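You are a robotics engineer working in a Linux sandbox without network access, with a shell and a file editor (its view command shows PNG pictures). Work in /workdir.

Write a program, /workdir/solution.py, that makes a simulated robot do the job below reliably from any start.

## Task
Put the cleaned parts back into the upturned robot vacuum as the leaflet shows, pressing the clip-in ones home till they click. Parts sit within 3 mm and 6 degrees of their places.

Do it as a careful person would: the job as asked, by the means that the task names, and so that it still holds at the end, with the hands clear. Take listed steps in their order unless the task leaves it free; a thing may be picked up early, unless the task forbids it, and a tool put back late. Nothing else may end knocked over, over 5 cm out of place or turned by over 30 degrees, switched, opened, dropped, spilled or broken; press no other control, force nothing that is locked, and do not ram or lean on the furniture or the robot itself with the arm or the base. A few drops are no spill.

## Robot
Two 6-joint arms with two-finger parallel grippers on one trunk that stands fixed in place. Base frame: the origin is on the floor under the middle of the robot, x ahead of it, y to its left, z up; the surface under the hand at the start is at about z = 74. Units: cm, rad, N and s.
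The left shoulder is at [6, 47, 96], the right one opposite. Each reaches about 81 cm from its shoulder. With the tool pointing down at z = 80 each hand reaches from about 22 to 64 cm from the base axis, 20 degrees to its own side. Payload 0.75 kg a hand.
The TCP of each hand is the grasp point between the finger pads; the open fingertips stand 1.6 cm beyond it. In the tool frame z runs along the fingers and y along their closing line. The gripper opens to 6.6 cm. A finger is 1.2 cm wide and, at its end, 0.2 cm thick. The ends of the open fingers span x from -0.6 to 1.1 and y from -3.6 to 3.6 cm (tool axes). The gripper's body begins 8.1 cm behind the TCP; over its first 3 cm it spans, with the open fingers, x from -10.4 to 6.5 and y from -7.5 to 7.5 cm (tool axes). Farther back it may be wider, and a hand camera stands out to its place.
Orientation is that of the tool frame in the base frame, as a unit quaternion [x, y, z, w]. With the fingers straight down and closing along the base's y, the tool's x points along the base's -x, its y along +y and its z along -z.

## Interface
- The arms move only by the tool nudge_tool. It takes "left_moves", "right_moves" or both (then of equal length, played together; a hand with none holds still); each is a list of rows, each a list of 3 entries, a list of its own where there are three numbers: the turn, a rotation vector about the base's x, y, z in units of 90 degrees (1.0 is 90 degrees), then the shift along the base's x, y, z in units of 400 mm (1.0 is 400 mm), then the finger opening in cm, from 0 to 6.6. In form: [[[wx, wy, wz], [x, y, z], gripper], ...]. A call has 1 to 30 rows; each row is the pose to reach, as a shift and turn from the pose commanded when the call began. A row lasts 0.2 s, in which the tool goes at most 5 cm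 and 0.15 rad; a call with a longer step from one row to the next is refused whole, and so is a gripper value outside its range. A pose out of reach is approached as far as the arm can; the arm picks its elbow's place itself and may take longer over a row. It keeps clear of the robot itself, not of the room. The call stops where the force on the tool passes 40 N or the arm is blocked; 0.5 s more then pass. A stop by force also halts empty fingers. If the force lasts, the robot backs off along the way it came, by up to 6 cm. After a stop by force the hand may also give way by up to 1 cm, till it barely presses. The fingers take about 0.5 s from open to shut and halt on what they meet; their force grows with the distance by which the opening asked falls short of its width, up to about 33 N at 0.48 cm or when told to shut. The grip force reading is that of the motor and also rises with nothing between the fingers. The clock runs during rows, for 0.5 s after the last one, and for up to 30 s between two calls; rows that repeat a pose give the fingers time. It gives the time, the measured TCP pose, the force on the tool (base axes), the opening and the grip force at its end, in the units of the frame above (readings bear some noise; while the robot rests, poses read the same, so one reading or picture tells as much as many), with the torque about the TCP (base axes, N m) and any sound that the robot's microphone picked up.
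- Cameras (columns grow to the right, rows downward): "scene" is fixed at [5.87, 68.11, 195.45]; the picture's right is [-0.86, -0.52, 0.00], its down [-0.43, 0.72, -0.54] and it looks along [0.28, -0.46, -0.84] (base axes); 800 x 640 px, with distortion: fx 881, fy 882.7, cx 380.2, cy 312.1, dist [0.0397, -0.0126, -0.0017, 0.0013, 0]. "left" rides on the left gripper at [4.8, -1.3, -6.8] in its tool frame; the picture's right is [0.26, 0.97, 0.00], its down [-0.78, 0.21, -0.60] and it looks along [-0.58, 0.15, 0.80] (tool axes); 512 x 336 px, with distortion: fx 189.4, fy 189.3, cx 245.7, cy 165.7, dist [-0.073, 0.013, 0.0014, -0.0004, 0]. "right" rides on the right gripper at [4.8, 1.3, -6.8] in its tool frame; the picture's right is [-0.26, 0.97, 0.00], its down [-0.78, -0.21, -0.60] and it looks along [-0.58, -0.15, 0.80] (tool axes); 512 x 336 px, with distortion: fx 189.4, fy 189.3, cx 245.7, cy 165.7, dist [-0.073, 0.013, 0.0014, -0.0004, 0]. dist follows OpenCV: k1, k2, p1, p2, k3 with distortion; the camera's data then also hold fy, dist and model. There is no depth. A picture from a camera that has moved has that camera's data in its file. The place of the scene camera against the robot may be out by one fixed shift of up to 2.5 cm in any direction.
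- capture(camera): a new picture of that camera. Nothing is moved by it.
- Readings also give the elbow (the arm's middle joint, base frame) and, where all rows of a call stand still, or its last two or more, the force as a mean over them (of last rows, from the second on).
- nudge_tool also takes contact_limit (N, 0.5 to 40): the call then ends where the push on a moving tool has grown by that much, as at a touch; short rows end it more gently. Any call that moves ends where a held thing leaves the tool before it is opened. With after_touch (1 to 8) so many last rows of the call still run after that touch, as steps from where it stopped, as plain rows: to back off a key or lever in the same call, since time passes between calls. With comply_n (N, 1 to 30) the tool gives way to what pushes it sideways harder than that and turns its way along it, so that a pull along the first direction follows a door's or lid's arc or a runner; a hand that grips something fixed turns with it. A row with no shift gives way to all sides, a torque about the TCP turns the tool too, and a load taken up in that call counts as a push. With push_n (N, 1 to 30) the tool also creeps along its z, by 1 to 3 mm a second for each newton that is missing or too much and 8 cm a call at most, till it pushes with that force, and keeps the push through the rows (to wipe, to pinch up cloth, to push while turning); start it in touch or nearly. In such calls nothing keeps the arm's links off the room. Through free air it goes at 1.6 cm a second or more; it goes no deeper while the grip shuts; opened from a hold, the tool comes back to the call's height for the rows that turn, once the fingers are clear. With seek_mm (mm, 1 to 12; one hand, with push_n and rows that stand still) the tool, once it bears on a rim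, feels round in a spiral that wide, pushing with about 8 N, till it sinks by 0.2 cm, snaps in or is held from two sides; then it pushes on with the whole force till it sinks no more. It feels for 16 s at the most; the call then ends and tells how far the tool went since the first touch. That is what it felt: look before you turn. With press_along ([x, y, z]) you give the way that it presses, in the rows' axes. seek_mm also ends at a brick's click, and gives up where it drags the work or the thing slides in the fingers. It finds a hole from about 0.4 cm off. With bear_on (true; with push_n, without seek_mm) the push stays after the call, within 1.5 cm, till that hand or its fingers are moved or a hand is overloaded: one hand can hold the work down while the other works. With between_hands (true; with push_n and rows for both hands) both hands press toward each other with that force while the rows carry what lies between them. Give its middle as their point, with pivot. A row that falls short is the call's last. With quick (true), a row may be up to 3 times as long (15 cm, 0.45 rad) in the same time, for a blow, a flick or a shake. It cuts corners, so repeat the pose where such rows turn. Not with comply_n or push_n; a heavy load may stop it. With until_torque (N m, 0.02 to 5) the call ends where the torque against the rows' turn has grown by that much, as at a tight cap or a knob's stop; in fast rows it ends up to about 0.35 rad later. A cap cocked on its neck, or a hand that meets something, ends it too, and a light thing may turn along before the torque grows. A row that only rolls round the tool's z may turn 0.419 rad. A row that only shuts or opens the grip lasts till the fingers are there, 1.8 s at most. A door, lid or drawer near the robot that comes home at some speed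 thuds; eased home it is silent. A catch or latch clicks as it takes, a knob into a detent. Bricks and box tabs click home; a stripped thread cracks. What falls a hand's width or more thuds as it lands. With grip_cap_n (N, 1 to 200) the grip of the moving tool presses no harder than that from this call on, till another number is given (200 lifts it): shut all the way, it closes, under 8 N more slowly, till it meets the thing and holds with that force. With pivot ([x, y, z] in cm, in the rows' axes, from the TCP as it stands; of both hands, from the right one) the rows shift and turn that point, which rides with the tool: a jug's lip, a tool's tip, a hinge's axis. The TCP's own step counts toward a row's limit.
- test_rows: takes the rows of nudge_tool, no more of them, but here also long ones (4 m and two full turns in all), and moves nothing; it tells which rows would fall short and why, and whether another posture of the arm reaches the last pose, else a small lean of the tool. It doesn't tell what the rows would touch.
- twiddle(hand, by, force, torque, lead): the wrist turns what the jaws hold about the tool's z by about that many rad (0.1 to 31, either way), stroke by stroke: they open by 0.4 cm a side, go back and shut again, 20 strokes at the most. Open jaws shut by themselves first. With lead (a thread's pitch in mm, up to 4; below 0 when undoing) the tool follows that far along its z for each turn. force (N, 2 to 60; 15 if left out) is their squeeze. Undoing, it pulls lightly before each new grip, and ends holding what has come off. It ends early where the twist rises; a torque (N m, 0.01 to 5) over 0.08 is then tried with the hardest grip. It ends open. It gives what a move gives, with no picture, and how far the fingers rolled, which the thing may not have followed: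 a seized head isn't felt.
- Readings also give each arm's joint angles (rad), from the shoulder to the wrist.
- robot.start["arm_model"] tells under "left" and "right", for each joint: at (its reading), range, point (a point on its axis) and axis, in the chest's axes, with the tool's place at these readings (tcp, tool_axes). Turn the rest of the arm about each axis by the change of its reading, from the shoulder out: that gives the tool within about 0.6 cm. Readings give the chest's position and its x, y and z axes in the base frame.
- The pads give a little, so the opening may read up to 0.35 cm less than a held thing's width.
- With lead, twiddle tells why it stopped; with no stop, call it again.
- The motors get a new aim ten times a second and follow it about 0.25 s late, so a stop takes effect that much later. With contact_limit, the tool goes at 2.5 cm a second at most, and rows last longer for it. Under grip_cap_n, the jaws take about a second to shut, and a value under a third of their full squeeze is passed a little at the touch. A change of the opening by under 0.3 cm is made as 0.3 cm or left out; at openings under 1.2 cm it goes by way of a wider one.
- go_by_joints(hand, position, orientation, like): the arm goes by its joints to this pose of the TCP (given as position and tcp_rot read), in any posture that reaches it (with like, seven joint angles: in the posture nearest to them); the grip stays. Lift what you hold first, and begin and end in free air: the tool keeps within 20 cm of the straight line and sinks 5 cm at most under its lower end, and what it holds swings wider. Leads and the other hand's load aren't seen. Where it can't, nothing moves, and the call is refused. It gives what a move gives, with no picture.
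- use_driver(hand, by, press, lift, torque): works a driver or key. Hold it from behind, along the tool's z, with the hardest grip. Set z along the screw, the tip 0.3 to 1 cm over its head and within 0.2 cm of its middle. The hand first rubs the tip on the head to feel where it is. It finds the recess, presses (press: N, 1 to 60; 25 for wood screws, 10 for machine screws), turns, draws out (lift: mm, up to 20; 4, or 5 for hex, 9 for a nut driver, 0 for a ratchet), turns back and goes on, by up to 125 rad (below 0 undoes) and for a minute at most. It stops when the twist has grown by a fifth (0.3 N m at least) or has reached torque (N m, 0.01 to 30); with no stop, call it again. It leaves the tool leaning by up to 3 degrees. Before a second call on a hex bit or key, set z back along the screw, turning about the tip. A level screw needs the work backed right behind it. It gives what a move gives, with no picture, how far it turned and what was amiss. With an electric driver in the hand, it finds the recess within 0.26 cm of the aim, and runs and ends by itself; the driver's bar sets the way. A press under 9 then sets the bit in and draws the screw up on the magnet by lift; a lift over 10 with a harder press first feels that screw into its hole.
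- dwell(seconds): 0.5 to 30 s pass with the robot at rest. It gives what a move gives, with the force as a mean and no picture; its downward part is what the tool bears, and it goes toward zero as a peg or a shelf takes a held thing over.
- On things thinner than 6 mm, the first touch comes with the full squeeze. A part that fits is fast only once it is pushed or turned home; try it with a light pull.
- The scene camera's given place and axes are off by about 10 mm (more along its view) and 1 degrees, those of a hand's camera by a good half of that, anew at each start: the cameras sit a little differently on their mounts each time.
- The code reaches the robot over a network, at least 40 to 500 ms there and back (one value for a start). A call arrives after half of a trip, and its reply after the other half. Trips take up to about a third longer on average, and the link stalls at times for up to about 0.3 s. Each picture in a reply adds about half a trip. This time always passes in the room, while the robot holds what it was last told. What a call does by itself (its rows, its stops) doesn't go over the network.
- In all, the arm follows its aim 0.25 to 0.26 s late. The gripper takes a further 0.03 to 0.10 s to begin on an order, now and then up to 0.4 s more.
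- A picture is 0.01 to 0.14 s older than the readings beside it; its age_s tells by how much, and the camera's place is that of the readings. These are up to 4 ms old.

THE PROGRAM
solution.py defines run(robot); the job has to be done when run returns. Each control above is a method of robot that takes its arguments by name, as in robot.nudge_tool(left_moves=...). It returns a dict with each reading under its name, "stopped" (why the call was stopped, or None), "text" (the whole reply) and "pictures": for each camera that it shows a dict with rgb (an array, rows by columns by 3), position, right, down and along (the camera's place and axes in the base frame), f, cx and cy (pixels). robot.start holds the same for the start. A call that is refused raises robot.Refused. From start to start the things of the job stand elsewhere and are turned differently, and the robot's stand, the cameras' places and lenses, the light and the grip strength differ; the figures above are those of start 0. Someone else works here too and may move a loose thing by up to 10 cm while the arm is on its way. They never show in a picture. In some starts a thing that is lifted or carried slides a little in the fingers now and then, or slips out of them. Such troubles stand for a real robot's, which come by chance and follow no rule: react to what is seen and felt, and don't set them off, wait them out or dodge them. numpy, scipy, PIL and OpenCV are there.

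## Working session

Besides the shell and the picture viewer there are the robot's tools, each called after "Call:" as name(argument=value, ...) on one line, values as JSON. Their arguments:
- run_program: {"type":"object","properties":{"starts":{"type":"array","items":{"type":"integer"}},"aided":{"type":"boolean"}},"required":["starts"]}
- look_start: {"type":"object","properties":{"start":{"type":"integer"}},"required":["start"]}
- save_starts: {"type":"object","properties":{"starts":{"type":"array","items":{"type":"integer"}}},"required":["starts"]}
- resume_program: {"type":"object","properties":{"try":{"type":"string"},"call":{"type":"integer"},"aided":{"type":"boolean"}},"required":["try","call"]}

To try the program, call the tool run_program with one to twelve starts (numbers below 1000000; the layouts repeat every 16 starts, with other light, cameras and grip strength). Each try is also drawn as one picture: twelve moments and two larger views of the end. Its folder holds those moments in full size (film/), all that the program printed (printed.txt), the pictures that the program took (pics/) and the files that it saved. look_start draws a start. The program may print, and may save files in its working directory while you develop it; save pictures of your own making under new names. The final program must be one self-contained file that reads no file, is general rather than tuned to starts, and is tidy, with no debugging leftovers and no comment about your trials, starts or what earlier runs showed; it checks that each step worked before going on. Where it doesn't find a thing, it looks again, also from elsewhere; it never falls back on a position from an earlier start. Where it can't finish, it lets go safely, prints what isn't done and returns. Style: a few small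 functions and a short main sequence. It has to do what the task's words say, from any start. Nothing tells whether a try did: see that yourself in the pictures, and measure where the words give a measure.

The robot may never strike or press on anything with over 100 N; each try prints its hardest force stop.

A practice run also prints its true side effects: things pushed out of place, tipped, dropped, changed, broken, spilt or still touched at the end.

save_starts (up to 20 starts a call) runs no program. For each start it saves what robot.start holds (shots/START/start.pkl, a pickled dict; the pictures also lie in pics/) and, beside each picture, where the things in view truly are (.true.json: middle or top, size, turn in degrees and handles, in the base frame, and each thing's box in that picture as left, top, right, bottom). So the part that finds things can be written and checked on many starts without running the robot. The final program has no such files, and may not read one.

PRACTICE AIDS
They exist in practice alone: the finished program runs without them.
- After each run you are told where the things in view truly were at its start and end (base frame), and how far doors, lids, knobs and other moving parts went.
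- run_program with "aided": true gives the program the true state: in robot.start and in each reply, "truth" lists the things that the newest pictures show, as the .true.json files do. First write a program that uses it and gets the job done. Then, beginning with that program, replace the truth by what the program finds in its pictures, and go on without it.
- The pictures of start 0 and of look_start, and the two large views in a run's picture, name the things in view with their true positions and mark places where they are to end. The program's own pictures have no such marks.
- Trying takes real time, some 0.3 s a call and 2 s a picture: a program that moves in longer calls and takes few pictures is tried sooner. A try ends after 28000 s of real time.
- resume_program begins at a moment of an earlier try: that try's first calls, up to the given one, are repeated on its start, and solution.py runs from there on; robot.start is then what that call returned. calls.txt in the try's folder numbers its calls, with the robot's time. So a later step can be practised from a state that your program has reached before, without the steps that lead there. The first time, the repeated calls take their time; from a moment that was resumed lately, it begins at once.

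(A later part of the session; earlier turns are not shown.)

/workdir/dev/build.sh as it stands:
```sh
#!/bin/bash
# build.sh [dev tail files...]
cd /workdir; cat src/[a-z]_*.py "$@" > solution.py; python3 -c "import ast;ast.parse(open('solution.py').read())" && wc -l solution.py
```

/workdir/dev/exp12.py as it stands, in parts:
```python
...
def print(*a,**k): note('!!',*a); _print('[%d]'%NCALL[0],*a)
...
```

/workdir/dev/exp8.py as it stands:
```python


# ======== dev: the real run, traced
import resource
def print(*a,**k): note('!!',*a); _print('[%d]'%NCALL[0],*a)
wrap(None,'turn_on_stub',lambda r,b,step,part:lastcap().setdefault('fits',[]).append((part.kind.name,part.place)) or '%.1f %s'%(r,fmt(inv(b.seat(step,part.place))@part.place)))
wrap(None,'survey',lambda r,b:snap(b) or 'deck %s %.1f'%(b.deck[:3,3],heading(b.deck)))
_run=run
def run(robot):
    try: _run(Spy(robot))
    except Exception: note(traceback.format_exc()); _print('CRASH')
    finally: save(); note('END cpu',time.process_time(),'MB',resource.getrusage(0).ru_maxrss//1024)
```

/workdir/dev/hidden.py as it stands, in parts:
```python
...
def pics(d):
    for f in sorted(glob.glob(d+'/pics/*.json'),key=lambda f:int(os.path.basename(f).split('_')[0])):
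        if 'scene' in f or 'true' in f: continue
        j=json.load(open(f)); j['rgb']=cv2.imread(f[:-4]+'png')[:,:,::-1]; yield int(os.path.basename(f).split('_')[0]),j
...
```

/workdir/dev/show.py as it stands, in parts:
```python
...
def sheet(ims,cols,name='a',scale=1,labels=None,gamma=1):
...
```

View /workdir/pics/a.png

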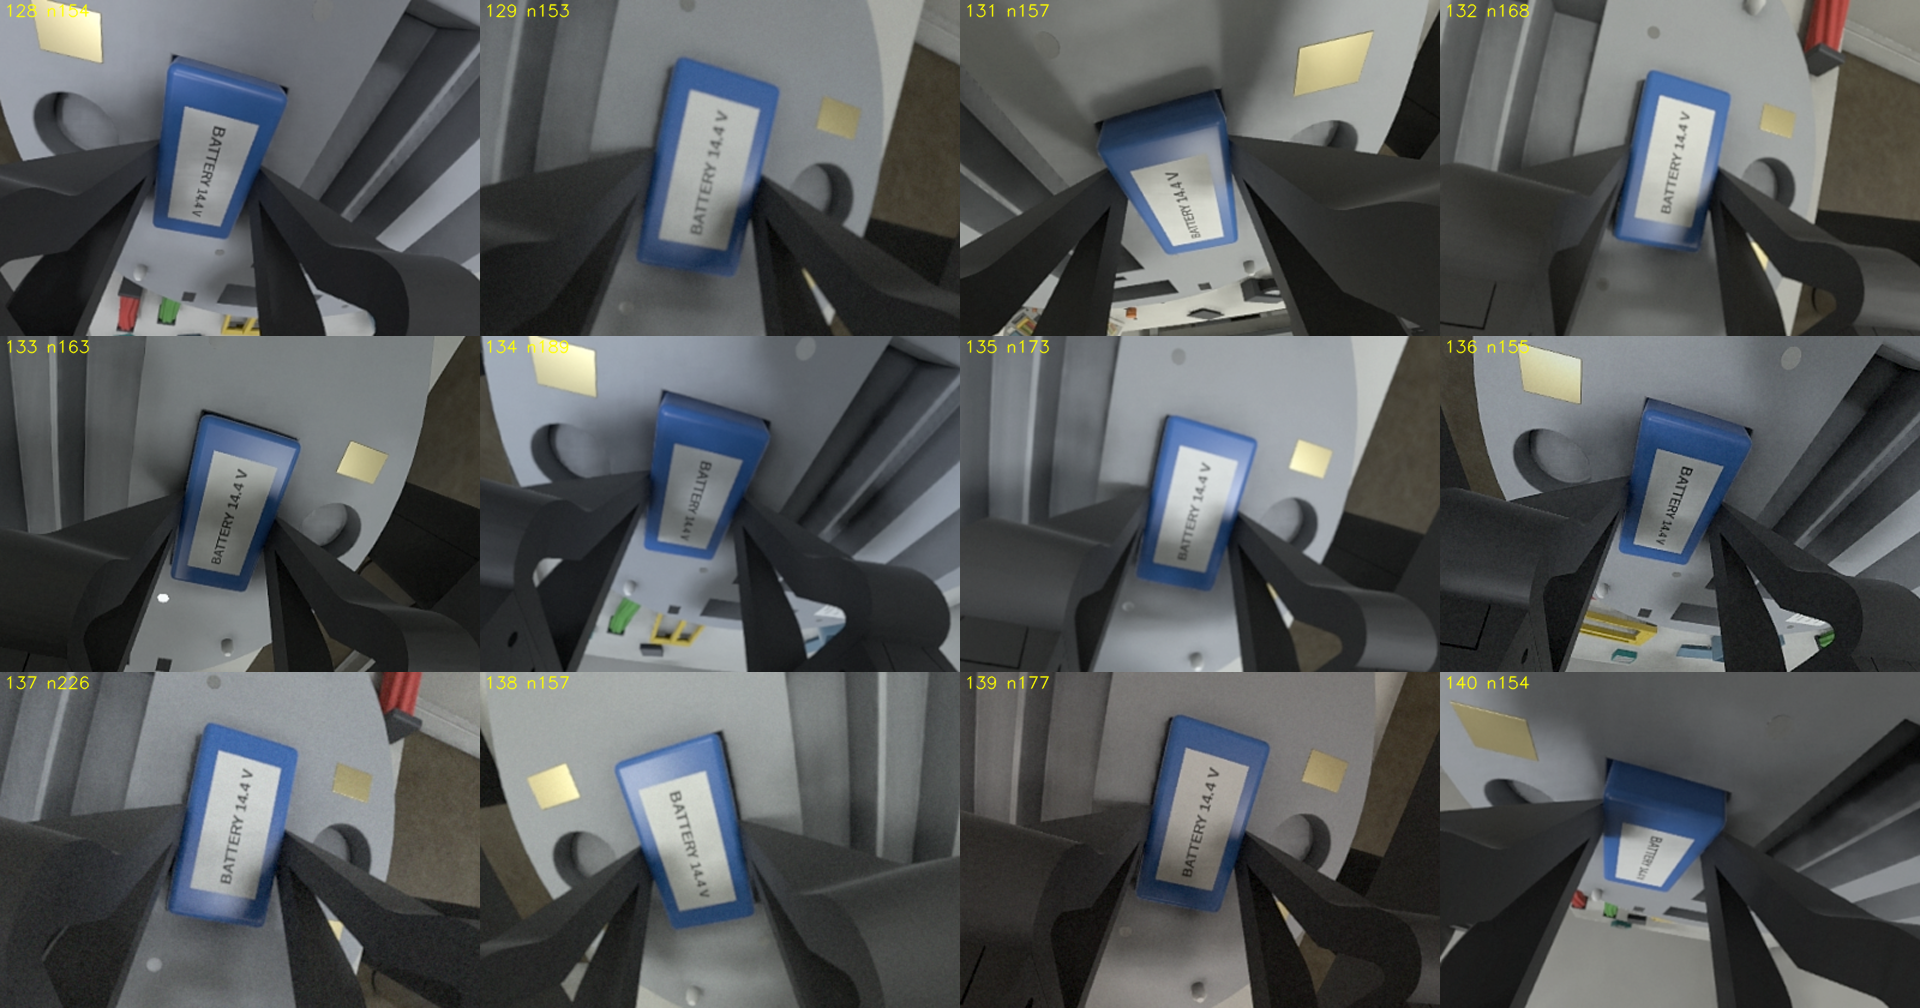

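View /workdir/pics/b.png

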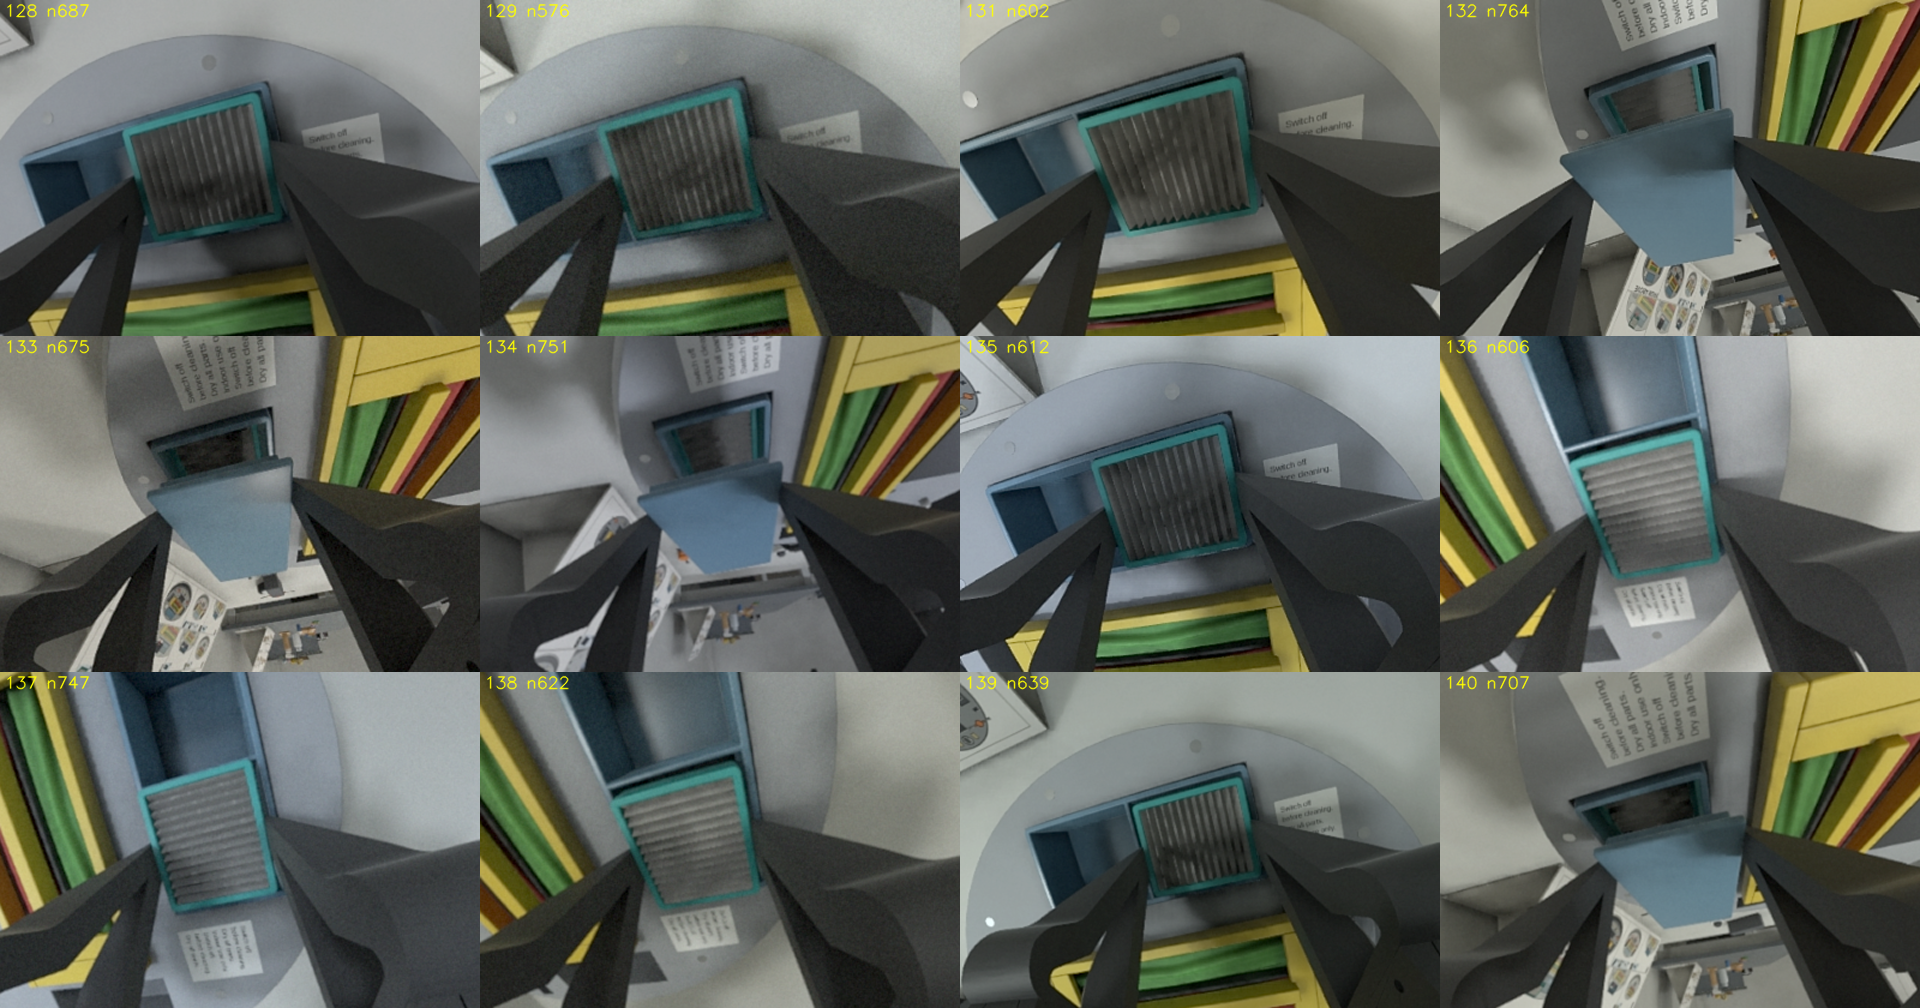

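```bash
cd /workdir/dev; cat > seq.py <<'E'
# seq.py RUN a b [name] : the program's pictures between two calls
from hidden import *
P=[(n,j) for n,j in pics('/workdir/runs/'+sys.argv[1]) if int(sys.argv[2])<=n<=int(sys.argv[3])]
print([n for n,_ in P])
sheet([j['rgb'][:270,70:430] for n,j in P[:30]],5 if len(P)<=20 else 6,sys.argv[4] if len(sys.argv)>4 else 'a',scale=1.05 if len(P)<=20 else .9,labels=[n for n,_ in P],gamma=.75)
E
python3 seq.py 029_start128 960 1144 a; python3 seq.py 029_start129 940 1171 b
```

```text
[966, 970, 983, 1008, 1011, 1026, 1029, 1040, 1047, 1065, 1069, 1073, 1088, 1092, 1110, 1115, 1139, 1142]
[956, 959, 977, 1004, 1007, 1021, 1026, 1038, 1045, 1070, 1072, 1087, 1090, 1105, 1107, 1123, 1125, 1139, 1141, 1153, 1157]
```

View /workdir/pics/a.png

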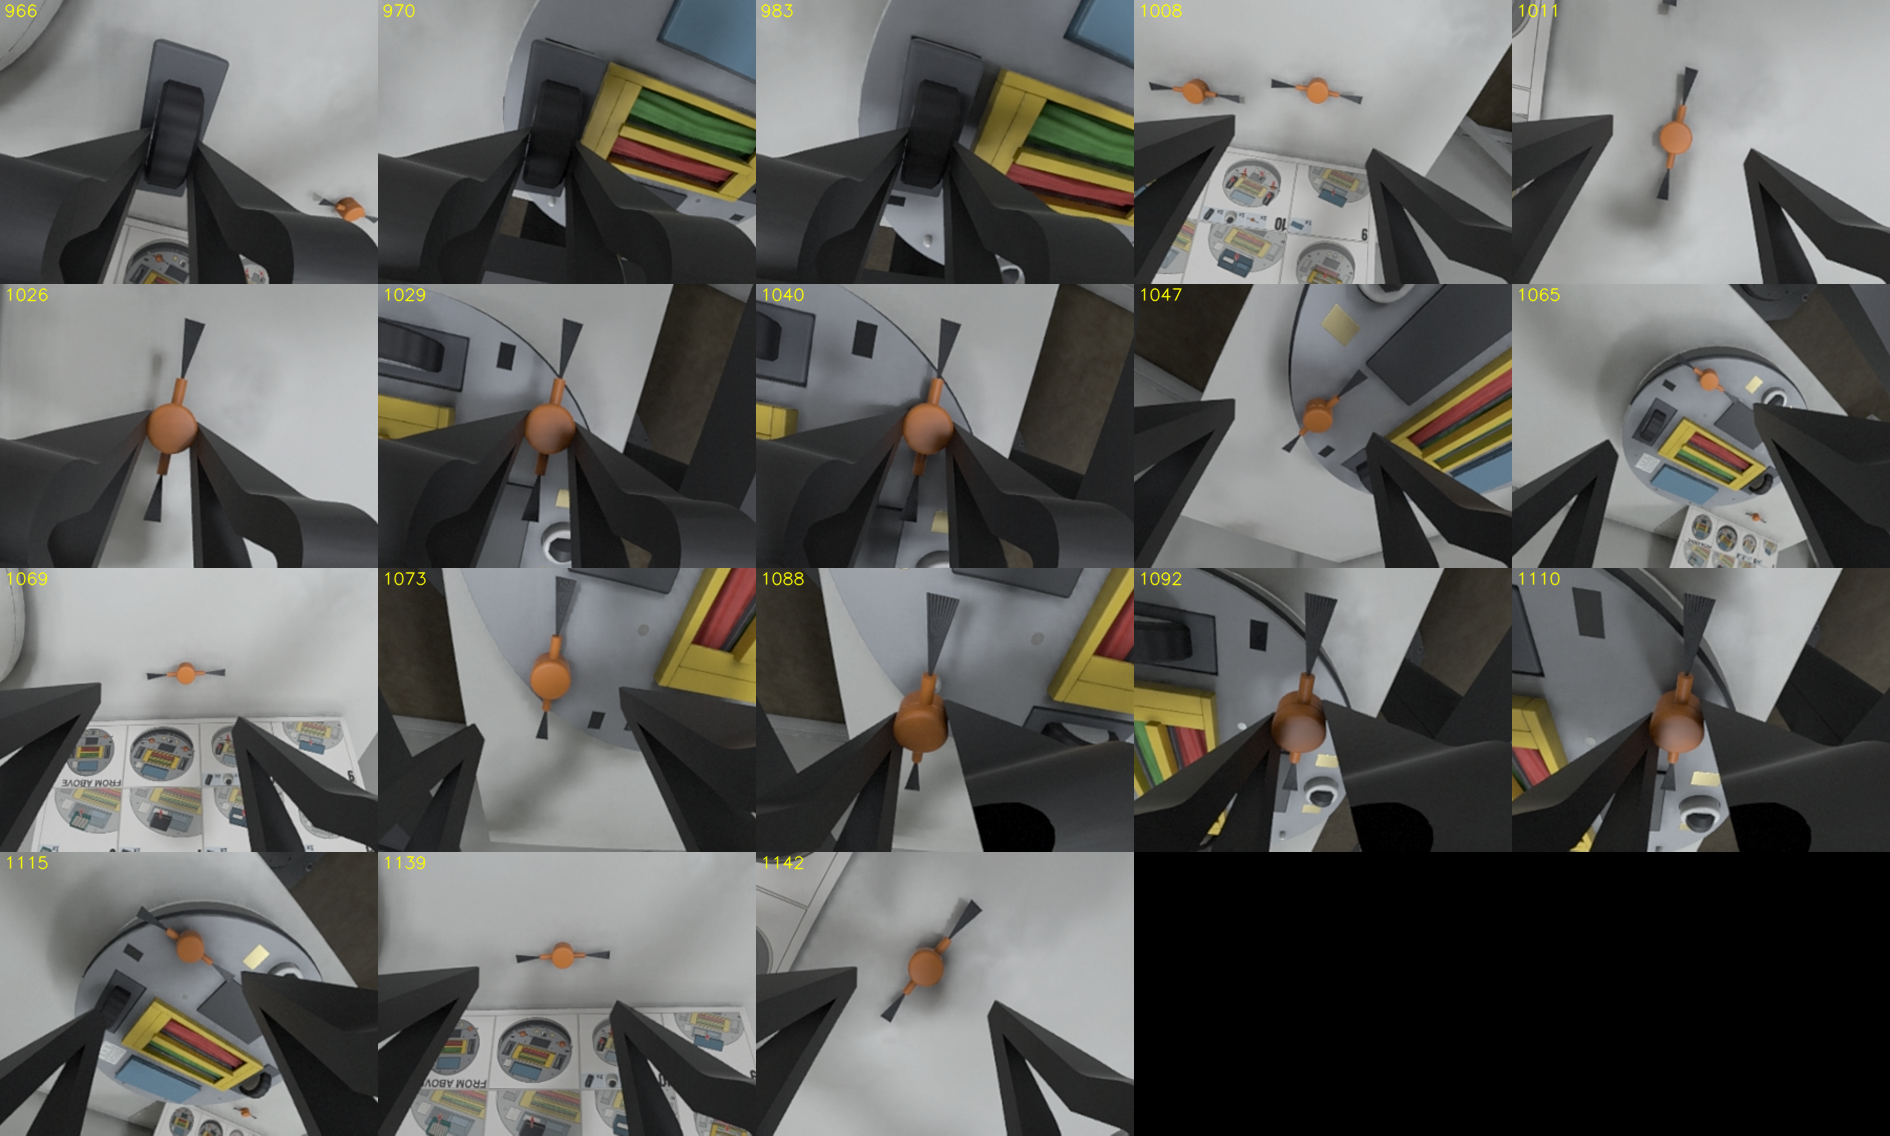

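View /workdir/pics/b.png

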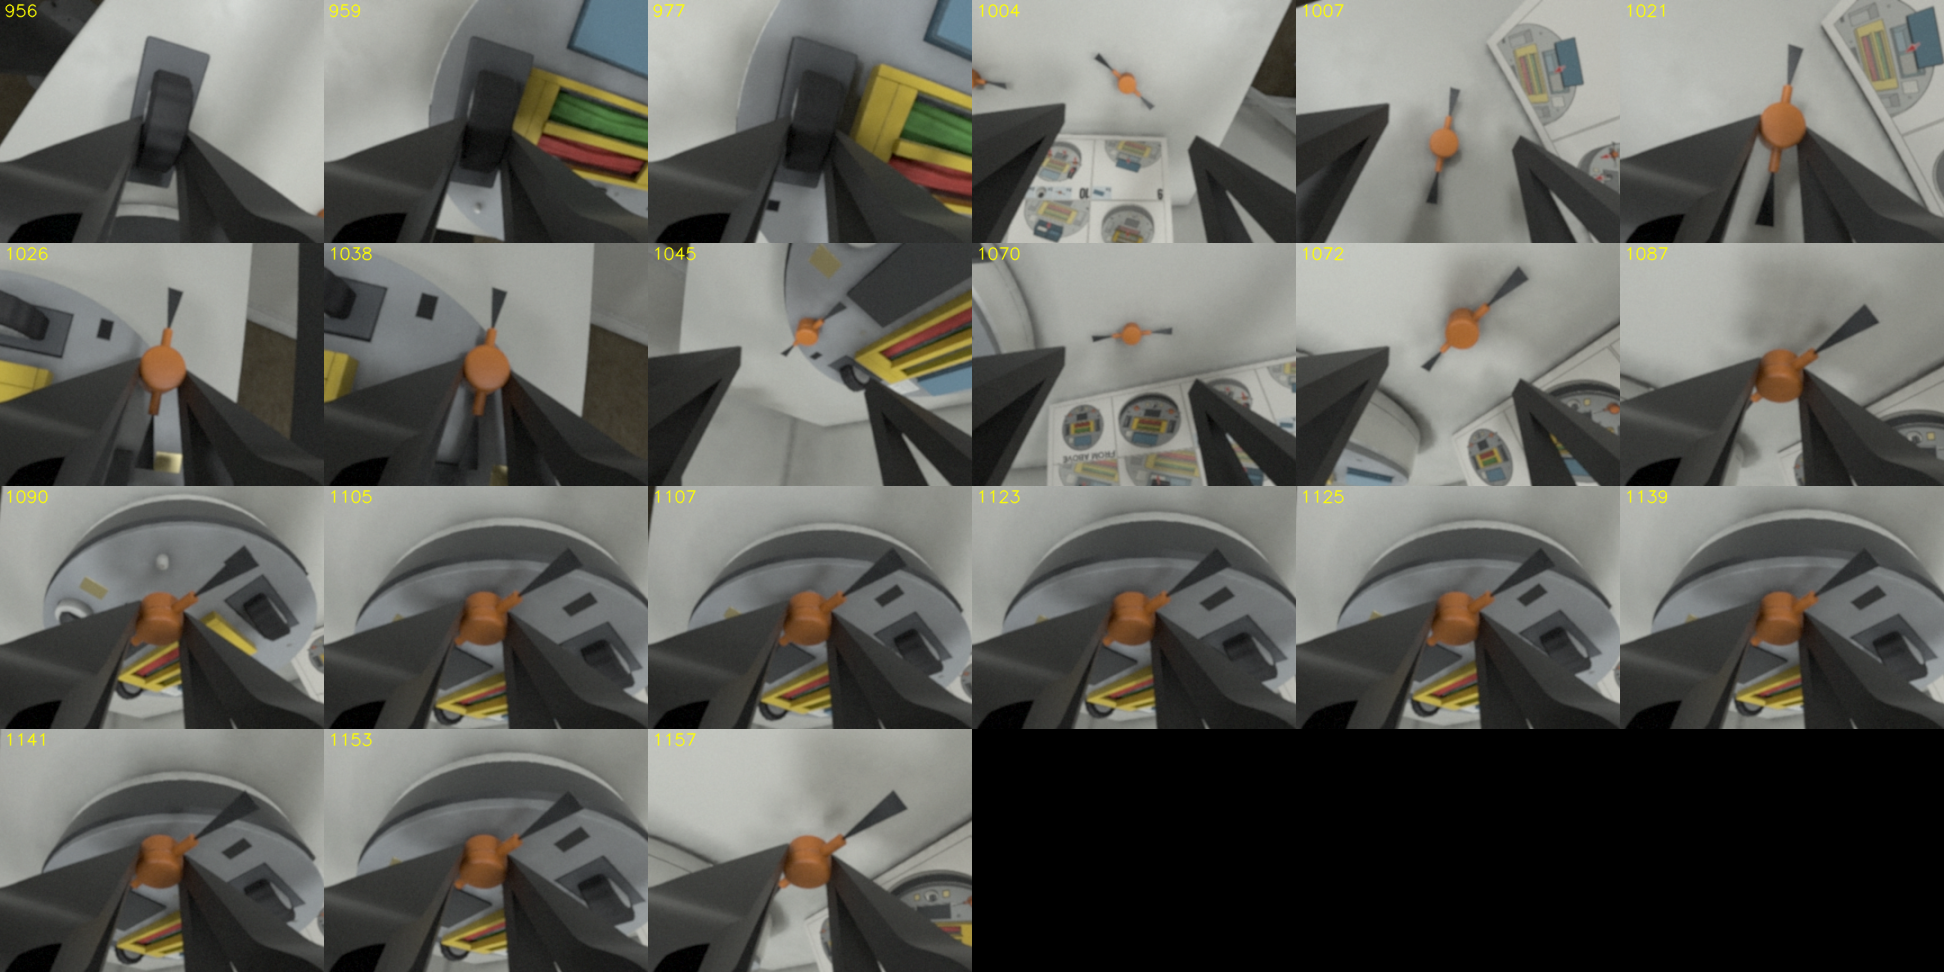

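```bash
cd /workdir/runs; for s in 128 129 134 137; do echo $s; wc -l < 029_start$s/calls.txt; tail -3 029_start$s/calls.txt; ls 029_start$s/pics | sort -n | tail -2; done; grep -c capture 029_start128/calls.txt; ls 029_start128/pics | wc -l; grep capture 029_start128/calls.txt | tail -22 | tr '\n' ';'
```

```text
128
1144
1142 1591.8 s nudge_tool
1143 1596.4 s nudge_tool
1144 1597.5 s nudge_tool
1185_left.json
1185_left.png
129
1171
1169 1898.5 s nudge_tool
1170 1903.2 s nudge_tool
1171 1905.5 s nudge_tool
1215_left.json
1215_left.png
134
1150
1148 2060.9 s nudge_tool
1149 2065.9 s nudge_tool
1150 2067.2 s nudge_tool
1200_left.json
1200_left.png
137
1398
1396 1948.8 s nudge_tool
1397 1953.4 s nudge_tool
1398 1955.4 s nudge_tool
1442_left.json
1442_left.png
129
264
907 1262.1 s capture;910 1270.7 s capture;923 1283.6 s capture;948 1319.8 s capture;951 1326.8 s capture;965 1341.7 s capture;968 1349.7 s capture;979 1360.5 s capture;986 1373.0 s capture;1004 1400.7 s capture;1007 1409.6 s capture;1011 1420.4 s capture;1026 1436.4 s capture;1030 1446.4 s capture;1048 1465.2 s capture;1053 1473.5 s capture;1076 1506.6 s capture;1079 1514.4 s capture;1093 1529.5 s capture;1097 1539.7 s capture;1116 1559.1 s capture;1121 1565.9 s capture;
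```

```bash
cd /workdir; dev/build.sh dev/hooks.py dev/trace.py dev/exp8.py
```

```text
2028 solution.py
```

Call:
run_program(starts=[141,142,143,144,145,146,147,148,149,150,151,153])

```text
start 141: the program ran to its end; ended at 1896 s after 1271 calls; force stops 0; side effects: none; picture: runs/030_start141/film.png
truly, at the start (base frame, cm): robot vacuum middle [45.5, -10.9, 77.9], turned -90.0 degrees; battery pack middle [50.2, 13.8, 75.0], turned 81.0 degrees; brush roller middle [43.1, -40.6, 75.4], turned 87.0 degrees; brush roller middle [32.1, -42.4, 75.4], turned -81.0 degrees; foam filter middle [31.1, -64.0, 74.6], turned -12.0 degrees; pleated filter middle [39.3, -59.7, 74.7], turned -35.0 degrees; battery cover middle [51.1, 31.5, 74.5], turned -13.0 degrees; drive wheel unit middle [36.9, 11.4, 75.6], turned -85.0 degrees; drive wheel unit middle [27.4, 10.4, 75.6], turned -8.0 degrees; swivel caster middle [24.6, -0.9, 75.7], turned 122.0 degrees; side brush middle [60.2, 23.9, 74.8], turned -97.0 degrees; side brush middle [34.9, 37.5, 74.8], turned -105.0 degrees; roller guard middle [57.2, -47.1, 75.2], turned -176.0 degrees; dust cassette middle [61.6, -35.5, 76.0], turned -170.0 degrees; cassette lid middle [55.6, -58.8, 74.5], turned -35.0 degrees; leaflet middle [74.0, 17.0, 87.3], turned -90.0 degrees
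truly, at the end (base frame, cm): robot vacuum middle [45.5, -10.9, 77.9], turned -90.0 degrees; brush roller middle [44.3, -11.0, 80.2], turned -90.0 degrees; brush roller middle [47.6, -10.9, 80.2], turned -90.0 degrees; battery cover middle [38.5, -10.8, 80.9], turned -90.0 degrees; drive wheel unit middle [46.0, 0.5, 80.8], turned -90.0 degrees; drive wheel unit middle [45.9, -22.2, 80.8], turned -91.0 degrees; swivel caster middle [33.1, -10.8, 81.3], turned 90.0 degrees; side brush middle [35.8, -19.8, 81.9], turned -89.0 degrees; side brush middle [35.9, -1.8, 81.9], turned 90.0 degrees; roller guard middle [46.0, -10.9, 81.5], turned -91.0 degrees; dust cassette middle [54.8, -10.9, 79.4], turned -90.0 degrees; cassette lid middle [54.8, -10.9, 81.3], turned 90.0 degrees
[324] a part is no longer in the fingers
[398] a part is no longer in the fingers
[419] a part is no longer in the fingers
[831] a part is no longer in the fingers

start 142: the program ran to its end; ended at 1820 s after 1306 calls; force stops 0; side effects: none; picture: runs/030_start142/film.png
truly, at the start (base frame, cm): robot vacuum middle [46.5, -3.3, 77.9], turned -90.0 degrees; battery pack middle [58.1, 21.7, 75.0], turned 48.0 degrees; brush roller middle [33.8, -30.5, 75.4], turned -87.0 degrees; brush roller middle [41.5, -29.8, 75.4], turned -82.0 degrees; foam filter middle [40.4, -47.1, 74.6], turned 21.0 degrees; pleated filter middle [49.1, -50.8, 74.7], turned 45.0 degrees; battery cover middle [34.1, 33.0, 74.5], turned 72.0 degrees; drive wheel unit middle [55.4, 32.4, 75.6], turned -101.0 degrees; drive wheel unit middle [36.0, 22.6, 75.6], turned 1.0 degrees; swivel caster middle [52.9, 43.4, 75.7], turned -43.0 degrees; side brush middle [36.9, 45.4, 74.8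], turned -164.0 degrees; side brush middle [47.9, 23.6, 74.8], turned 97.0 degrees; roller guard middle [51.4, -29.8, 75.2], turned -102.0 degrees; dust cassette middle [67.1, -25.3, 76.0], turned -2.0 degrees; cassette lid middle [65.4, -45.0, 74.5], turned -60.0 degrees
truly, at the end (base frame, cm): robot vacuum middle [46.1, -3.5, 77.9], turned -91.0 degrees; brush roller middle [44.9, -3.5, 80.2], turned -91.0 degrees; brush roller middle [48.2, -3.4, 80.2], turned -91.0 degrees; battery cover middle [39.1, -3.3, 80.9], turned -91.0 degrees; drive wheel unit middle [46.7, 7.9, 80.7], turned 89.0 degrees; drive wheel unit middle [46.4, -14.8, 80.7], turned 89.0 degrees; swivel caster middle [33.7, -3.3, 81.3], turned -91.0 degrees; side brush middle [36.3, -12.3, 81.9], turned -91.0 degrees; side brush middle [36.6, 5.7, 81.9], turned 88.0 degrees; roller guard middle [46.6, -3.5, 81.5], turned -91.0 degrees; dust cassette middle [55.3, -3.6, 79.4], turned -91.0 degrees; cassette lid middle [55.3, -3.6, 81.3], turned 89.0 degrees
[571] the foam filter has tipped in the fingers
[804] the cassette lid does not go into its place

start 143: the program ran to its end; ended at 2141 s after 1403 calls; force stops 0; side effects: none; picture: runs/030_start143/film.png
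truly, at the start (base frame, cm): robot vacuum middle [49.6, 2.6, 77.9], turned -91.0 degrees; battery pack middle [37.1, 28.4, 75.0], turned 106.0 degrees; brush roller middle [32.8, -23.8, 75.4], turned -96.0 degrees; brush roller middle [41.0, -24.4, 75.4], turned -107.0 degrees; foam filter middle [38.3, -42.6, 74.6], turned -13.0 degrees; battery cover middle [38.5, 40.2, 74.5], turned 94.0 degrees; drive wheel unit middle [52.8, 24.1, 75.6], turned -112.0 degrees; drive wheel unit middle [48.3, 41.5, 75.6], turned 87.0 degrees; swivel caster middle [49.3, 48.3, 75.7], turned -158.0 degrees; side brush middle [58.6, 33.9, 74.8], turned -21.0 degrees; side brush middle [59.1, 52.4, 74.8], turned 62.0 degrees; roller guard middle [56.0, -24.0, 75.2], turned -97.0 degrees; dust cassette middle [68.7, -39.0, 76.0], turned 172.0 degrees; cassette lid middle [71.3, -24.6, 74.5], turned 75.0 degrees
truly, at the end (base frame, cm): robot vacuum middle [48.3, 0.1, 77.9], turned -97.0 degrees; brush roller middle [47.2, 0.2, 80.2], turned -97.0 degrees; brush roller middle [50.4, -0.3, 80.2], turned -97.0 degrees; battery cover middle [41.4, 0.9, 80.9], turned -97.0 degrees; drive wheel unit middle [50.2, 11.2, 80.7], turned -97.0 degrees; drive wheel unit middle [47.4, -11.3, 80.8], turned 83.0 degrees; swivel caster middle [36.0, 1.6, 81.3], turned 84.0 degrees; side brush middle [39.9, 10.2, 81.9], turned 83.0 degrees; roller guard middle [48.8, 0.0, 81.5], turned -97.0 degrees; dust cassette middle [57.5, -1.1, 79.4], turned -97.0 degrees; cassette lid middle [57.5, -1.1, 81.3], turned 83.0 degrees
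[817] a part is no longer in the fingers
[881] a part is no longer in the fingers
[969] the wheel unit lies askew
[1052] the wheel unit lies askew

start 144: the program ran to its end; ended at 1625 s after 1045 calls; force stops 0; side effects: none; picture: runs/030_start144/film.png
truly, at the start (base frame, cm): robot vacuum middle [42.3, -1.5, 77.9], turned -87.0 degrees; battery pack middle [31.6, 22.7, 75.0], turned -61.0 degrees; brush roller middle [31.4, -32.2, 75.4], turned -92.0 degrees; brush roller middle [37.0, -26.5, 75.4], turned -90.0 degrees; foam filter middle [67.3, -42.0, 74.6], turned 9.0 degrees; pleated filter middle [31.6, -52.1, 74.7], turned -48.0 degrees; battery cover middle [49.2, 39.7, 74.5], turned -89.0 degrees; drive wheel unit middle [52.5, 19.6, 76.7], turned -85.0 degrees; drive wheel unit middle [41.8, 22.1, 75.6], turned 86.0 degrees; swivel caster middle [39.1, 34.2, 75.7], turned 125.0 degrees; side brush middle [57.6, 28.0, 74.8], turned 88.0 degrees; side brush middle [55.7, 40.5, 74.8], turned -92.0 degrees; roller guard middle [49.2, -28.8, 75.2], turned -79.0 degrees; dust cassette middle [72.2, -25.0, 76.0], turned 137.0 degrees; cassette lid middle [45.6, -49.5, 74.5], turned 121.0 degrees
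truly, at the end (base frame, cm): robot vacuum middle [42.4, -1.5, 77.9], turned -87.0 degrees; brush roller middle [41.3, -1.6, 80.2], turned -87.0 degrees; brush roller middle [44.5, -1.4, 80.2], turned -87.0 degrees; battery cover middle [35.4, -1.9, 80.9], turned 93.0 degrees; drive wheel unit middle [42.2, 9.8, 80.8], turned 93.0 degrees; drive wheel unit middle [43.5, -12.8, 80.7], turned 93.0 degrees; swivel caster middle [30.0, -2.2, 81.3], turned 94.0 degrees; side brush middle [33.3, -11.0, 81.9], turned 93.0 degrees; side brush middle [32.3, 6.9, 81.9], turned 92.0 degrees; roller guard middle [42.9, -1.5, 81.5], turned -87.0 degrees; dust cassette middle [51.7, -1.0, 79.4], turned -87.0 degrees; cassette lid middle [51.7, -1.0, 81.3], turned 93.0 degrees
[380] the fingers met something above the dust cassette
[400] the fingers met something above the dust cassette

start 145: the program ran to its end; ended at 1929 s after 1099 calls; force stops 0; side effects: none; picture: runs/030_start145/film.png
truly, at the start (base frame, cm): robot vacuum middle [46.2, -8.4, 77.9], turned -89.0 degrees; battery pack middle [41.3, 14.5, 75.0], turned -124.0 degrees; brush roller middle [28.1, -36.5, 75.4], turned 105.0 degrees; brush roller middle [34.8, -33.7, 75.4], turned -86.0 degrees; foam filter middle [35.3, -52.6, 74.6], turned 18.0 degrees; pleated filter middle [47.0, -52.6, 74.7], turned -41.0 degrees; battery cover middle [32.7, 38.8, 74.5], turned 10.0 degrees; drive wheel unit middle [42.0, 25.1, 75.6], turned -141.0 degrees; drive wheel unit middle [47.6, 38.8, 75.6], turned -31.0 degrees; swivel caster middle [32.8, 27.9, 75.7], turned -37.0 degrees; side brush middle [56.2, 17.3, 74.8], turned 81.0 degrees; side brush middle [56.1, 36.4, 74.8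], turned 50.0 degrees; roller guard middle [43.9, -35.9, 75.2], turned -101.0 degrees; dust cassette middle [62.6, -32.1, 76.0], turned -157.0 degrees; cassette lid middle [57.5, -51.2, 74.5], turned 109.0 degrees
truly, at the end (base frame, cm): robot vacuum middle [46.0, -8.9, 77.9], turned -89.0 degrees; brush roller middle [44.9, -8.9, 80.2], turned -90.0 degrees; brush roller middle [48.1, -9.0, 80.2], turned -90.0 degrees; battery cover middle [39.0, -9.0, 80.9], turned 90.0 degrees; drive wheel unit middle [46.4, 2.4, 80.8], turned -89.0 degrees; drive wheel unit middle [46.6, -20.2, 80.7], turned -90.0 degrees; swivel caster middle [33.6, -9.0, 81.3], turned 89.0 degrees; side brush middle [36.5, -18.0, 81.9], turned 91.0 degrees; side brush middle [36.3, 0.0, 81.9], turned 90.0 degrees; roller guard middle [46.5, -8.9, 81.5], turned 90.0 degrees; dust cassette middle [55.3, -8.8, 79.4], turned -90.0 degrees; cassette lid middle [55.3, -8.8, 81.3], turned -90.0 degrees
[484] the foam filter has tipped in the fingers

start 146: the program ran to its end; ended at 1869 s after 1253 calls; force stops 0; side effects: none; picture: runs/030_start146/film.png
truly, at the start (base frame, cm): robot vacuum middle [45.1, 3.0, 77.9], turned -90.0 degrees; battery pack middle [31.4, 45.4, 75.0], turned 106.0 degrees; brush roller middle [33.7, -30.8, 75.4], turned 111.0 degrees; brush roller middle [26.7, -4.6, 75.4], turned -90.0 degrees; foam filter middle [31.6, -44.2, 74.6], turned -115.0 degrees; pleated filter middle [35.8, -18.8, 74.7], turned -26.0 degrees; battery cover middle [46.1, 48.0, 74.5], turned 136.0 degrees; drive wheel unit middle [38.1, 22.9, 75.6], turned -94.0 degrees; drive wheel unit middle [38.1, 33.8, 75.6], turned 28.0 degrees; swivel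 caster middle [29.2, 26.2, 75.7], turned -122.0 degrees; side brush middle [58.2, 37.6, 74.8], turned 87.0 degrees; side brush middle [56.3, 26.7, 74.8], turned -149.0 degrees; roller guard middle [45.0, -22.7, 75.2], turned -91.0 degrees; dust cassette middle [63.1, -20.5, 76.0], turned 26.0 degrees; cassette lid middle [60.9, -37.3, 74.5], turned 143.0 degrees
truly, at the end (base frame, cm): robot vacuum middle [43.9, -0.3, 77.9], turned -99.0 degrees; brush roller middle [42.7, -0.2, 80.2], turned -99.0 degrees; brush roller middle [45.9, -0.6, 80.2], turned -99.0 degrees; battery cover middle [37.0, 0.7, 80.9], turned -99.0 degrees; drive wheel unit middle [46.1, 10.8, 80.8], turned 81.0 degrees; drive wheel unit middle [42.6, -11.6, 80.8], turned 81.0 degrees; swivel caster middle [31.6, 1.5, 81.3], turned -97.0 degrees; side brush middle [35.8, 10.0, 81.9], turned -99.0 degrees; side brush middle [33.0, -7.8, 81.9], turned 83.0 degrees; roller guard middle [44.4, -0.4, 81.5], turned -99.0 degrees; dust cassette middle [53.1, -1.8, 79.4], turned -98.0 degrees; cassette lid middle [53.1, -1.8, 81.3], turned -98.0 degrees

start 147: the program ran to its end; ended at 2049 s after 1263 calls; force stops 0; side effects: none; picture: runs/030_start147/film.png
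truly, at the start (base frame, cm): robot vacuum middle [40.8, -12.5, 77.9], turned -90.0 degrees; battery pack middle [29.5, 9.7, 75.0], turned -57.0 degrees; brush roller middle [23.2, -37.3, 75.4], turned 95.0 degrees; brush roller middle [29.6, -42.2, 75.4], turned -91.0 degrees; foam filter middle [23.6, -49.1, 74.6], turned 78.0 degrees; pleated filter middle [26.7, -60.6, 74.7], turned -123.0 degrees; battery cover middle [39.5, 38.1, 74.5], turned 119.0 degrees; drive wheel unit middle [40.3, 13.3, 75.6], turned 126.0 degrees; drive wheel unit middle [26.3, 22.4, 75.6], turned -131.0 degrees; swivel caster middle [22.0, 7.4, 75.7], turned -42.0 degrees; side brush middle [51.4, 9.1, 74.8], turned -61.0 degrees; side brush middle [53.4, 26.9, 74.8], turned 80.0 degrees; roller guard middle [42.7, -43.7, 75.2], turned -98.0 degrees; dust cassette middle [57.3, -43.4, 76.0], turned 150.0 degrees; cassette lid middle [46.4, -60.3, 74.5], turned -31.0 degrees
truly, at the end (base frame, cm): robot vacuum middle [40.8, -12.5, 77.9], turned -90.0 degrees; brush roller middle [39.7, -12.6, 80.2], turned -90.0 degrees; brush roller middle [43.0, -12.6, 80.2], turned -90.0 degrees; battery cover middle [33.8, -12.6, 80.9], turned -90.0 degrees; drive wheel unit middle [41.4, -23.8, 80.7], turned 90.0 degrees; drive wheel unit middle [41.2, -1.3, 80.8], turned 90.0 degrees; swivel caster middle [28.4, -12.6, 81.3], turned -88.0 degrees; side brush middle [31.2, -3.6, 81.9], turned -92.0 degrees; side brush middle [31.3, -21.6, 81.9], turned 91.0 degrees; roller guard middle [41.3, -12.5, 81.5], turned 91.0 degrees; dust cassette middle [50.1, -12.5, 79.4], turned -90.0 degrees; cassette lid middle [50.1, -12.5, 81.3], turned 90.0 degrees
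[290] the fingers met something above the red roller
[964] a part is no longer in the fingers

start 148: the program ran to its end; ended at 2043 s after 1104 calls; force stops 0; side effects: none; picture: runs/030_start148/film.png
truly, at the start (base frame, cm): robot vacuum middle [51.6, -6.6, 77.9], turned -91.0 degrees; battery pack middle [43.9, 37.4, 75.0], turned 65.0 degrees; brush roller middle [31.8, -25.3, 75.4], turned 85.0 degrees; brush roller middle [43.9, -51.4, 75.4], turned -175.0 degrees; foam filter middle [33.7, -41.1, 74.6], turned 162.0 degrees; pleated filter middle [36.5, -58.2, 74.7], turned -156.0 degrees; battery cover middle [62.6, 29.0, 74.5], turned -150.0 degrees; drive wheel unit middle [51.4, 18.5, 75.6], turned -163.0 degrees; drive wheel unit middle [38.4, 22.1, 75.6], turned 79.0 degrees; swivel caster middle [35.4, 38.9, 75.7], turned 8.0 degrees; side brush middle [60.8, 18.4, 74.8], turned -49.0 degrees; side brush middle [51.6, 37.4, 74.8], turned 86.0 degrees; roller guard middle [44.6, -34.7, 75.2], turned -101.0 degrees; dust cassette middle [76.5, -26.5, 76.0], turned -19.0 degrees; cassette lid middle [64.1, -50.5, 74.5], turned -32.0 degrees
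truly, at the end (base frame, cm): robot vacuum middle [50.1, -9.4, 77.9], turned -99.0 degrees; brush roller middle [49.0, -9.2, 80.2], turned -99.0 degrees; brush roller middle [52.2, -9.8, 80.2], turned -99.0 degrees; battery cover middle [43.2, -8.2, 80.9], turned 80.0 degrees; drive wheel unit middle [51.4, 18.5, 75.6], turned -163.0 degrees; drive wheel unit middle [45.1, -0.3, 83.7], turned 170.0 degrees; swivel caster middle [37.9, -7.4, 81.3], turned 80.0 degrees; side brush middle [60.8, 18.4, 74.8], turned -49.0 degrees; side brush middle [51.6, 37.4, 74.8], turned 86.0 degrees; roller guard middle [50.6, -9.5, 81.5], turned 80.0 degrees; dust cassette middle [59.3, -10.9, 79.4], turned -100.0 degrees; cassette lid middle [59.3, -10.9, 81.3], turned 80.0 degrees
[1102] Stopped: the wheel unit could not be brought to its place. Not done: wheel unit, wheel unit, side brush, side brush.

start 149: the program ran to its end; ended at 1829 s after 1066 calls; force stops 0; side effects: none; picture: runs/030_start149/film.png
truly, at the start (base frame, cm): robot vacuum middle [47.3, -1.1, 77.9], turned -85.0 degrees; battery pack middle [46.4, 26.2, 75.0], turned -170.0 degrees; brush roller middle [35.1, -30.5, 75.4], turned -88.0 degrees; brush roller middle [41.4, -30.4, 75.4], turned -97.0 degrees; foam filter middle [34.0, -49.7, 74.6], turned 77.0 degrees; pleated filter middle [41.9, -46.5, 74.7], turned 122.0 degrees; battery cover middle [35.8, 31.9, 74.5], turned 6.0 degrees; drive wheel unit middle [56.2, 36.0, 75.6], turned 5.0 degrees; drive wheel unit middle [30.9, 44.0, 75.6], turned 146.0 degrees; swivel caster middle [52.6, 20.2, 75.7], turned -162.0 degrees; side brush middle [59.4, 24.3, 74.8], turned 93.0 degrees; side brush middle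 [54.9, 46.0, 74.8], turned -175.0 degrees; roller guard middle [51.7, -30.7, 75.2], turned -93.0 degrees; dust cassette middle [67.3, -26.3, 76.0], turned -56.0 degrees; cassette lid middle [63.3, -43.6, 74.5], turned 83.0 degrees
truly, at the end (base frame, cm): robot vacuum middle [45.7, -3.9, 77.9], turned -93.0 degrees; brush roller middle [44.6, -3.9, 80.2], turned -93.0 degrees; brush roller middle [47.8, -4.0, 80.2], turned -93.0 degrees; battery cover middle [38.7, -3.5, 80.9], turned -94.0 degrees; drive wheel unit middle [39.9, 4.8, 83.7], turned 176.0 degrees; drive wheel unit middle [30.9, 44.0, 75.6], turned 146.0 degrees; swivel caster middle [33.3, -3.2, 81.3], turned 87.0 degrees; side brush middle [59.4, 24.3, 74.8], turned 93.0 degrees; side brush middle [54.9, 46.0, 74.8], turned -175.0 degrees; roller guard middle [46.2, -3.9, 81.5], turned -94.0 degrees; dust cassette middle [55.0, -4.4, 79.4], turned -93.0 degrees; cassette lid middle [55.0, -4.4, 81.3], turned 86.0 degrees
[170] a part is no longer in the fingers
[254] a part is no longer in the fingers
[1064] Stopped: the wheel unit could not be brought to its place. Not done: wheel unit, wheel unit, side brush, side brush.

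start 150: the program ran to its end; ended at 1896 s after 1180 calls; force stops 0; side effects: none; picture: runs/030_start150/film.png
truly, at the start (base frame, cm): robot vacuum middle [39.0, 3.4, 77.9], turned -84.0 degrees; battery pack middle [23.6, 41.4, 75.0], turned 85.0 degrees; brush roller middle [23.8, -23.5, 75.4], turned -99.0 degrees; brush roller middle [31.1, -24.2, 75.4], turned -96.0 degrees; foam filter middle [38.7, -43.6, 74.6], turned -73.0 degrees; pleated filter middle [24.0, -37.6, 74.7], turned -5.0 degrees; battery cover middle [49.8, 48.8, 74.5], turned 30.0 degrees; drive wheel unit middle [26.1, 29.1, 75.6], turned -159.0 degrees; drive wheel unit middle [36.4, 27.1, 76.7], turned -62.0 degrees; swivel caster middle [36.5, 36.1, 75.7], turned 13.0 degrees; side brush middle [46.7, 32.6, 74.8], turned -138.0 degrees; side brush middle [56.1, 34.0, 74.8], turned 92.0 degrees; roller guard middle [39.7, -26.6, 75.2], turned -85.0 degrees; dust cassette middle [64.7, -14.1, 76.0], turned 39.0 degrees; cassette lid middle [68.3, -28.3, 74.5], turned 77.0 degrees
truly, at the end (base frame, cm): robot vacuum middle [39.0, 3.4, 77.9], turned -84.0 degrees; brush roller middle [38.0, 3.3, 80.2], turned -84.0 degrees; brush roller middle [41.1, 3.7, 80.2], turned -84.0 degrees; battery cover middle [32.0, 2.7, 80.9], turned -84.0 degrees; drive wheel unit middle [40.7, -7.7, 80.7], turned 97.0 degrees; drive wheel unit middle [38.2, 14.8, 80.8], turned 97.0 degrees; swivel caster middle [26.7, 2.1, 81.3], turned -84.0 degrees; side brush middle [30.5, -6.6, 81.9], turned -83.0 degrees; side brush middle [28.5, 11.3, 81.9], turned 97.0 degrees; roller guard middle [39.5, 3.5, 81.5], turned -84.0 degrees; dust cassette middle [48.2,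 4.5, 79.4], turned -84.0 degrees; cassette lid middle [48.2, 4.5, 81.3], turned 96.0 degrees; leaflet middle [69.5, 31.4, 87.3], turned -90.0 degrees
[115] the fingers met something above the battery pack

start 151: the program ran to its end; ended at 1577 s after 1169 calls; force stops 0; side effects: none; picture: runs/030_start151/film.png
truly, at the start (base frame, cm): robot vacuum middle [45.1, -7.0, 77.9], turned -90.0 degrees; battery pack middle [52.4, 26.0, 75.0], turned 15.0 degrees; brush roller middle [28.9, -37.0, 75.4], turned 90.0 degrees; brush roller middle [34.5, -33.5, 75.4], turned -95.0 degrees; foam filter middle [44.7, -53.7, 74.6], turned 50.0 degrees; pleated filter middle [55.2, -54.0, 74.7], turned 168.0 degrees; battery cover middle [42.0, 40.6, 74.5], turned 10.0 degrees; drive wheel unit middle [40.5, 13.2, 76.7], turned -64.0 degrees; drive wheel unit middle [42.5, 22.2, 75.6], turned -1.0 degrees; swivel caster middle [34.6, 29.9, 75.7], turned -131.0 degrees; side brush middle [55.1, 18.3, 74.8], turned -22.0 degrees; side brush middle [52.7, 37.3, 74.8], turned 51.0 degrees; roller guard middle [46.2, -39.0, 75.2], turned -98.0 degrees; dust cassette middle [69.7, -24.8, 76.0], turned -68.0 degrees; cassette lid middle [68.5, -47.2, 74.5], turned -62.0 degrees
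truly, at the end (base frame, cm): robot vacuum middle [45.1, -6.7, 77.9], turned -89.0 degrees; brush roller middle [44.0, -6.7, 80.2], turned -89.0 degrees; brush roller middle [47.2, -6.7, 80.2], turned -89.0 degrees; battery cover middle [38.1, -6.8, 80.9], turned 91.0 degrees; drive wheel unit middle [45.8, -18.0, 80.8], turned 91.0 degrees; drive wheel unit middle [45.5, 4.7, 80.7], turned 91.0 degrees; swivel caster middle [32.7, -6.8, 81.3], turned 88.0 degrees; side brush middle [35.7, -15.8, 81.9], turned -88.0 degrees; side brush middle [35.4, 2.2, 81.9], turned -90.0 degrees; roller guard middle [45.6, -6.7, 81.5], turned -89.0 degrees; dust cassette middle [54.4, -6.5, 79.4], turned -89.0 degrees; cassette lid middle [54.4, -6.5, 81.3], turned 91.0 degrees

start 153: the program ran to its end; ended at 1723 s after 1231 calls; force stops 0; side effects: none; picture: runs/030_start153/film.png
truly, at the start (base frame, cm): robot vacuum middle [50.4, -7.6, 77.9], turned -90.0 degrees; battery pack middle [53.5, 24.0, 75.0], turned 128.0 degrees; brush roller middle [31.4, -26.4, 75.4], turned -91.0 degrees; brush roller middle [38.5, -32.1, 75.4], turned -97.0 degrees; foam filter middle [36.7, -44.8, 74.6], turned -177.0 degrees; pleated filter middle [38.7, -59.9, 74.7], turned -75.0 degrees; battery cover middle [46.1, 35.9, 74.5], turned 118.0 degrees; drive wheel unit middle [62.3, 40.2, 75.6], turned 83.0 degrees; drive wheel unit middle [37.5, 28.8, 75.6], turned 177.0 degrees; swivel caster middle [38.8, 21.2, 75.7], turned 10.0 degrees; side brush middle [58.8, 14.8, 74.8], turned 172.0 degrees; side brush middle [60.5, 28.3, 74.8], turned 94.0 degrees; roller guard middle [68.5, -32.3, 75.2], turned -163.0 degrees; dust cassette middle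 [49.8, -54.4, 76.0], turned 13.0 degrees; cassette lid middle [62.0, -44.4, 74.5], turned 16.0 degrees
truly, at the end (base frame, cm): robot vacuum middle [49.0, -10.2, 77.9], turned -97.0 degrees; brush roller middle [47.9, -10.1, 80.2], turned -98.0 degrees; brush roller middle [51.1, -10.5, 80.2], turned -97.0 degrees; battery cover middle [42.1, -9.3, 80.9], turned -98.0 degrees; drive wheel unit middle [51.0, 1.0, 80.7], turned -97.0 degrees; drive wheel unit middle [48.1, -21.5, 80.7], turned 83.0 degrees; swivel caster middle [36.7, -8.6, 81.3], turned 80.0 degrees; side brush middle [38.3, -17.9, 81.9], turned 83.0 degrees; side brush middle [40.7, 0.0, 81.9], turned 81.0 degrees; roller guard middle [49.5, -10.3, 81.5], turned -98.0 degrees; dust cassette middle [58.2, -11.4, 79.4], turned -97.0 degrees; cassette lid middle [58.2, -11.4, 81.3], turned 83.0 degrees
```

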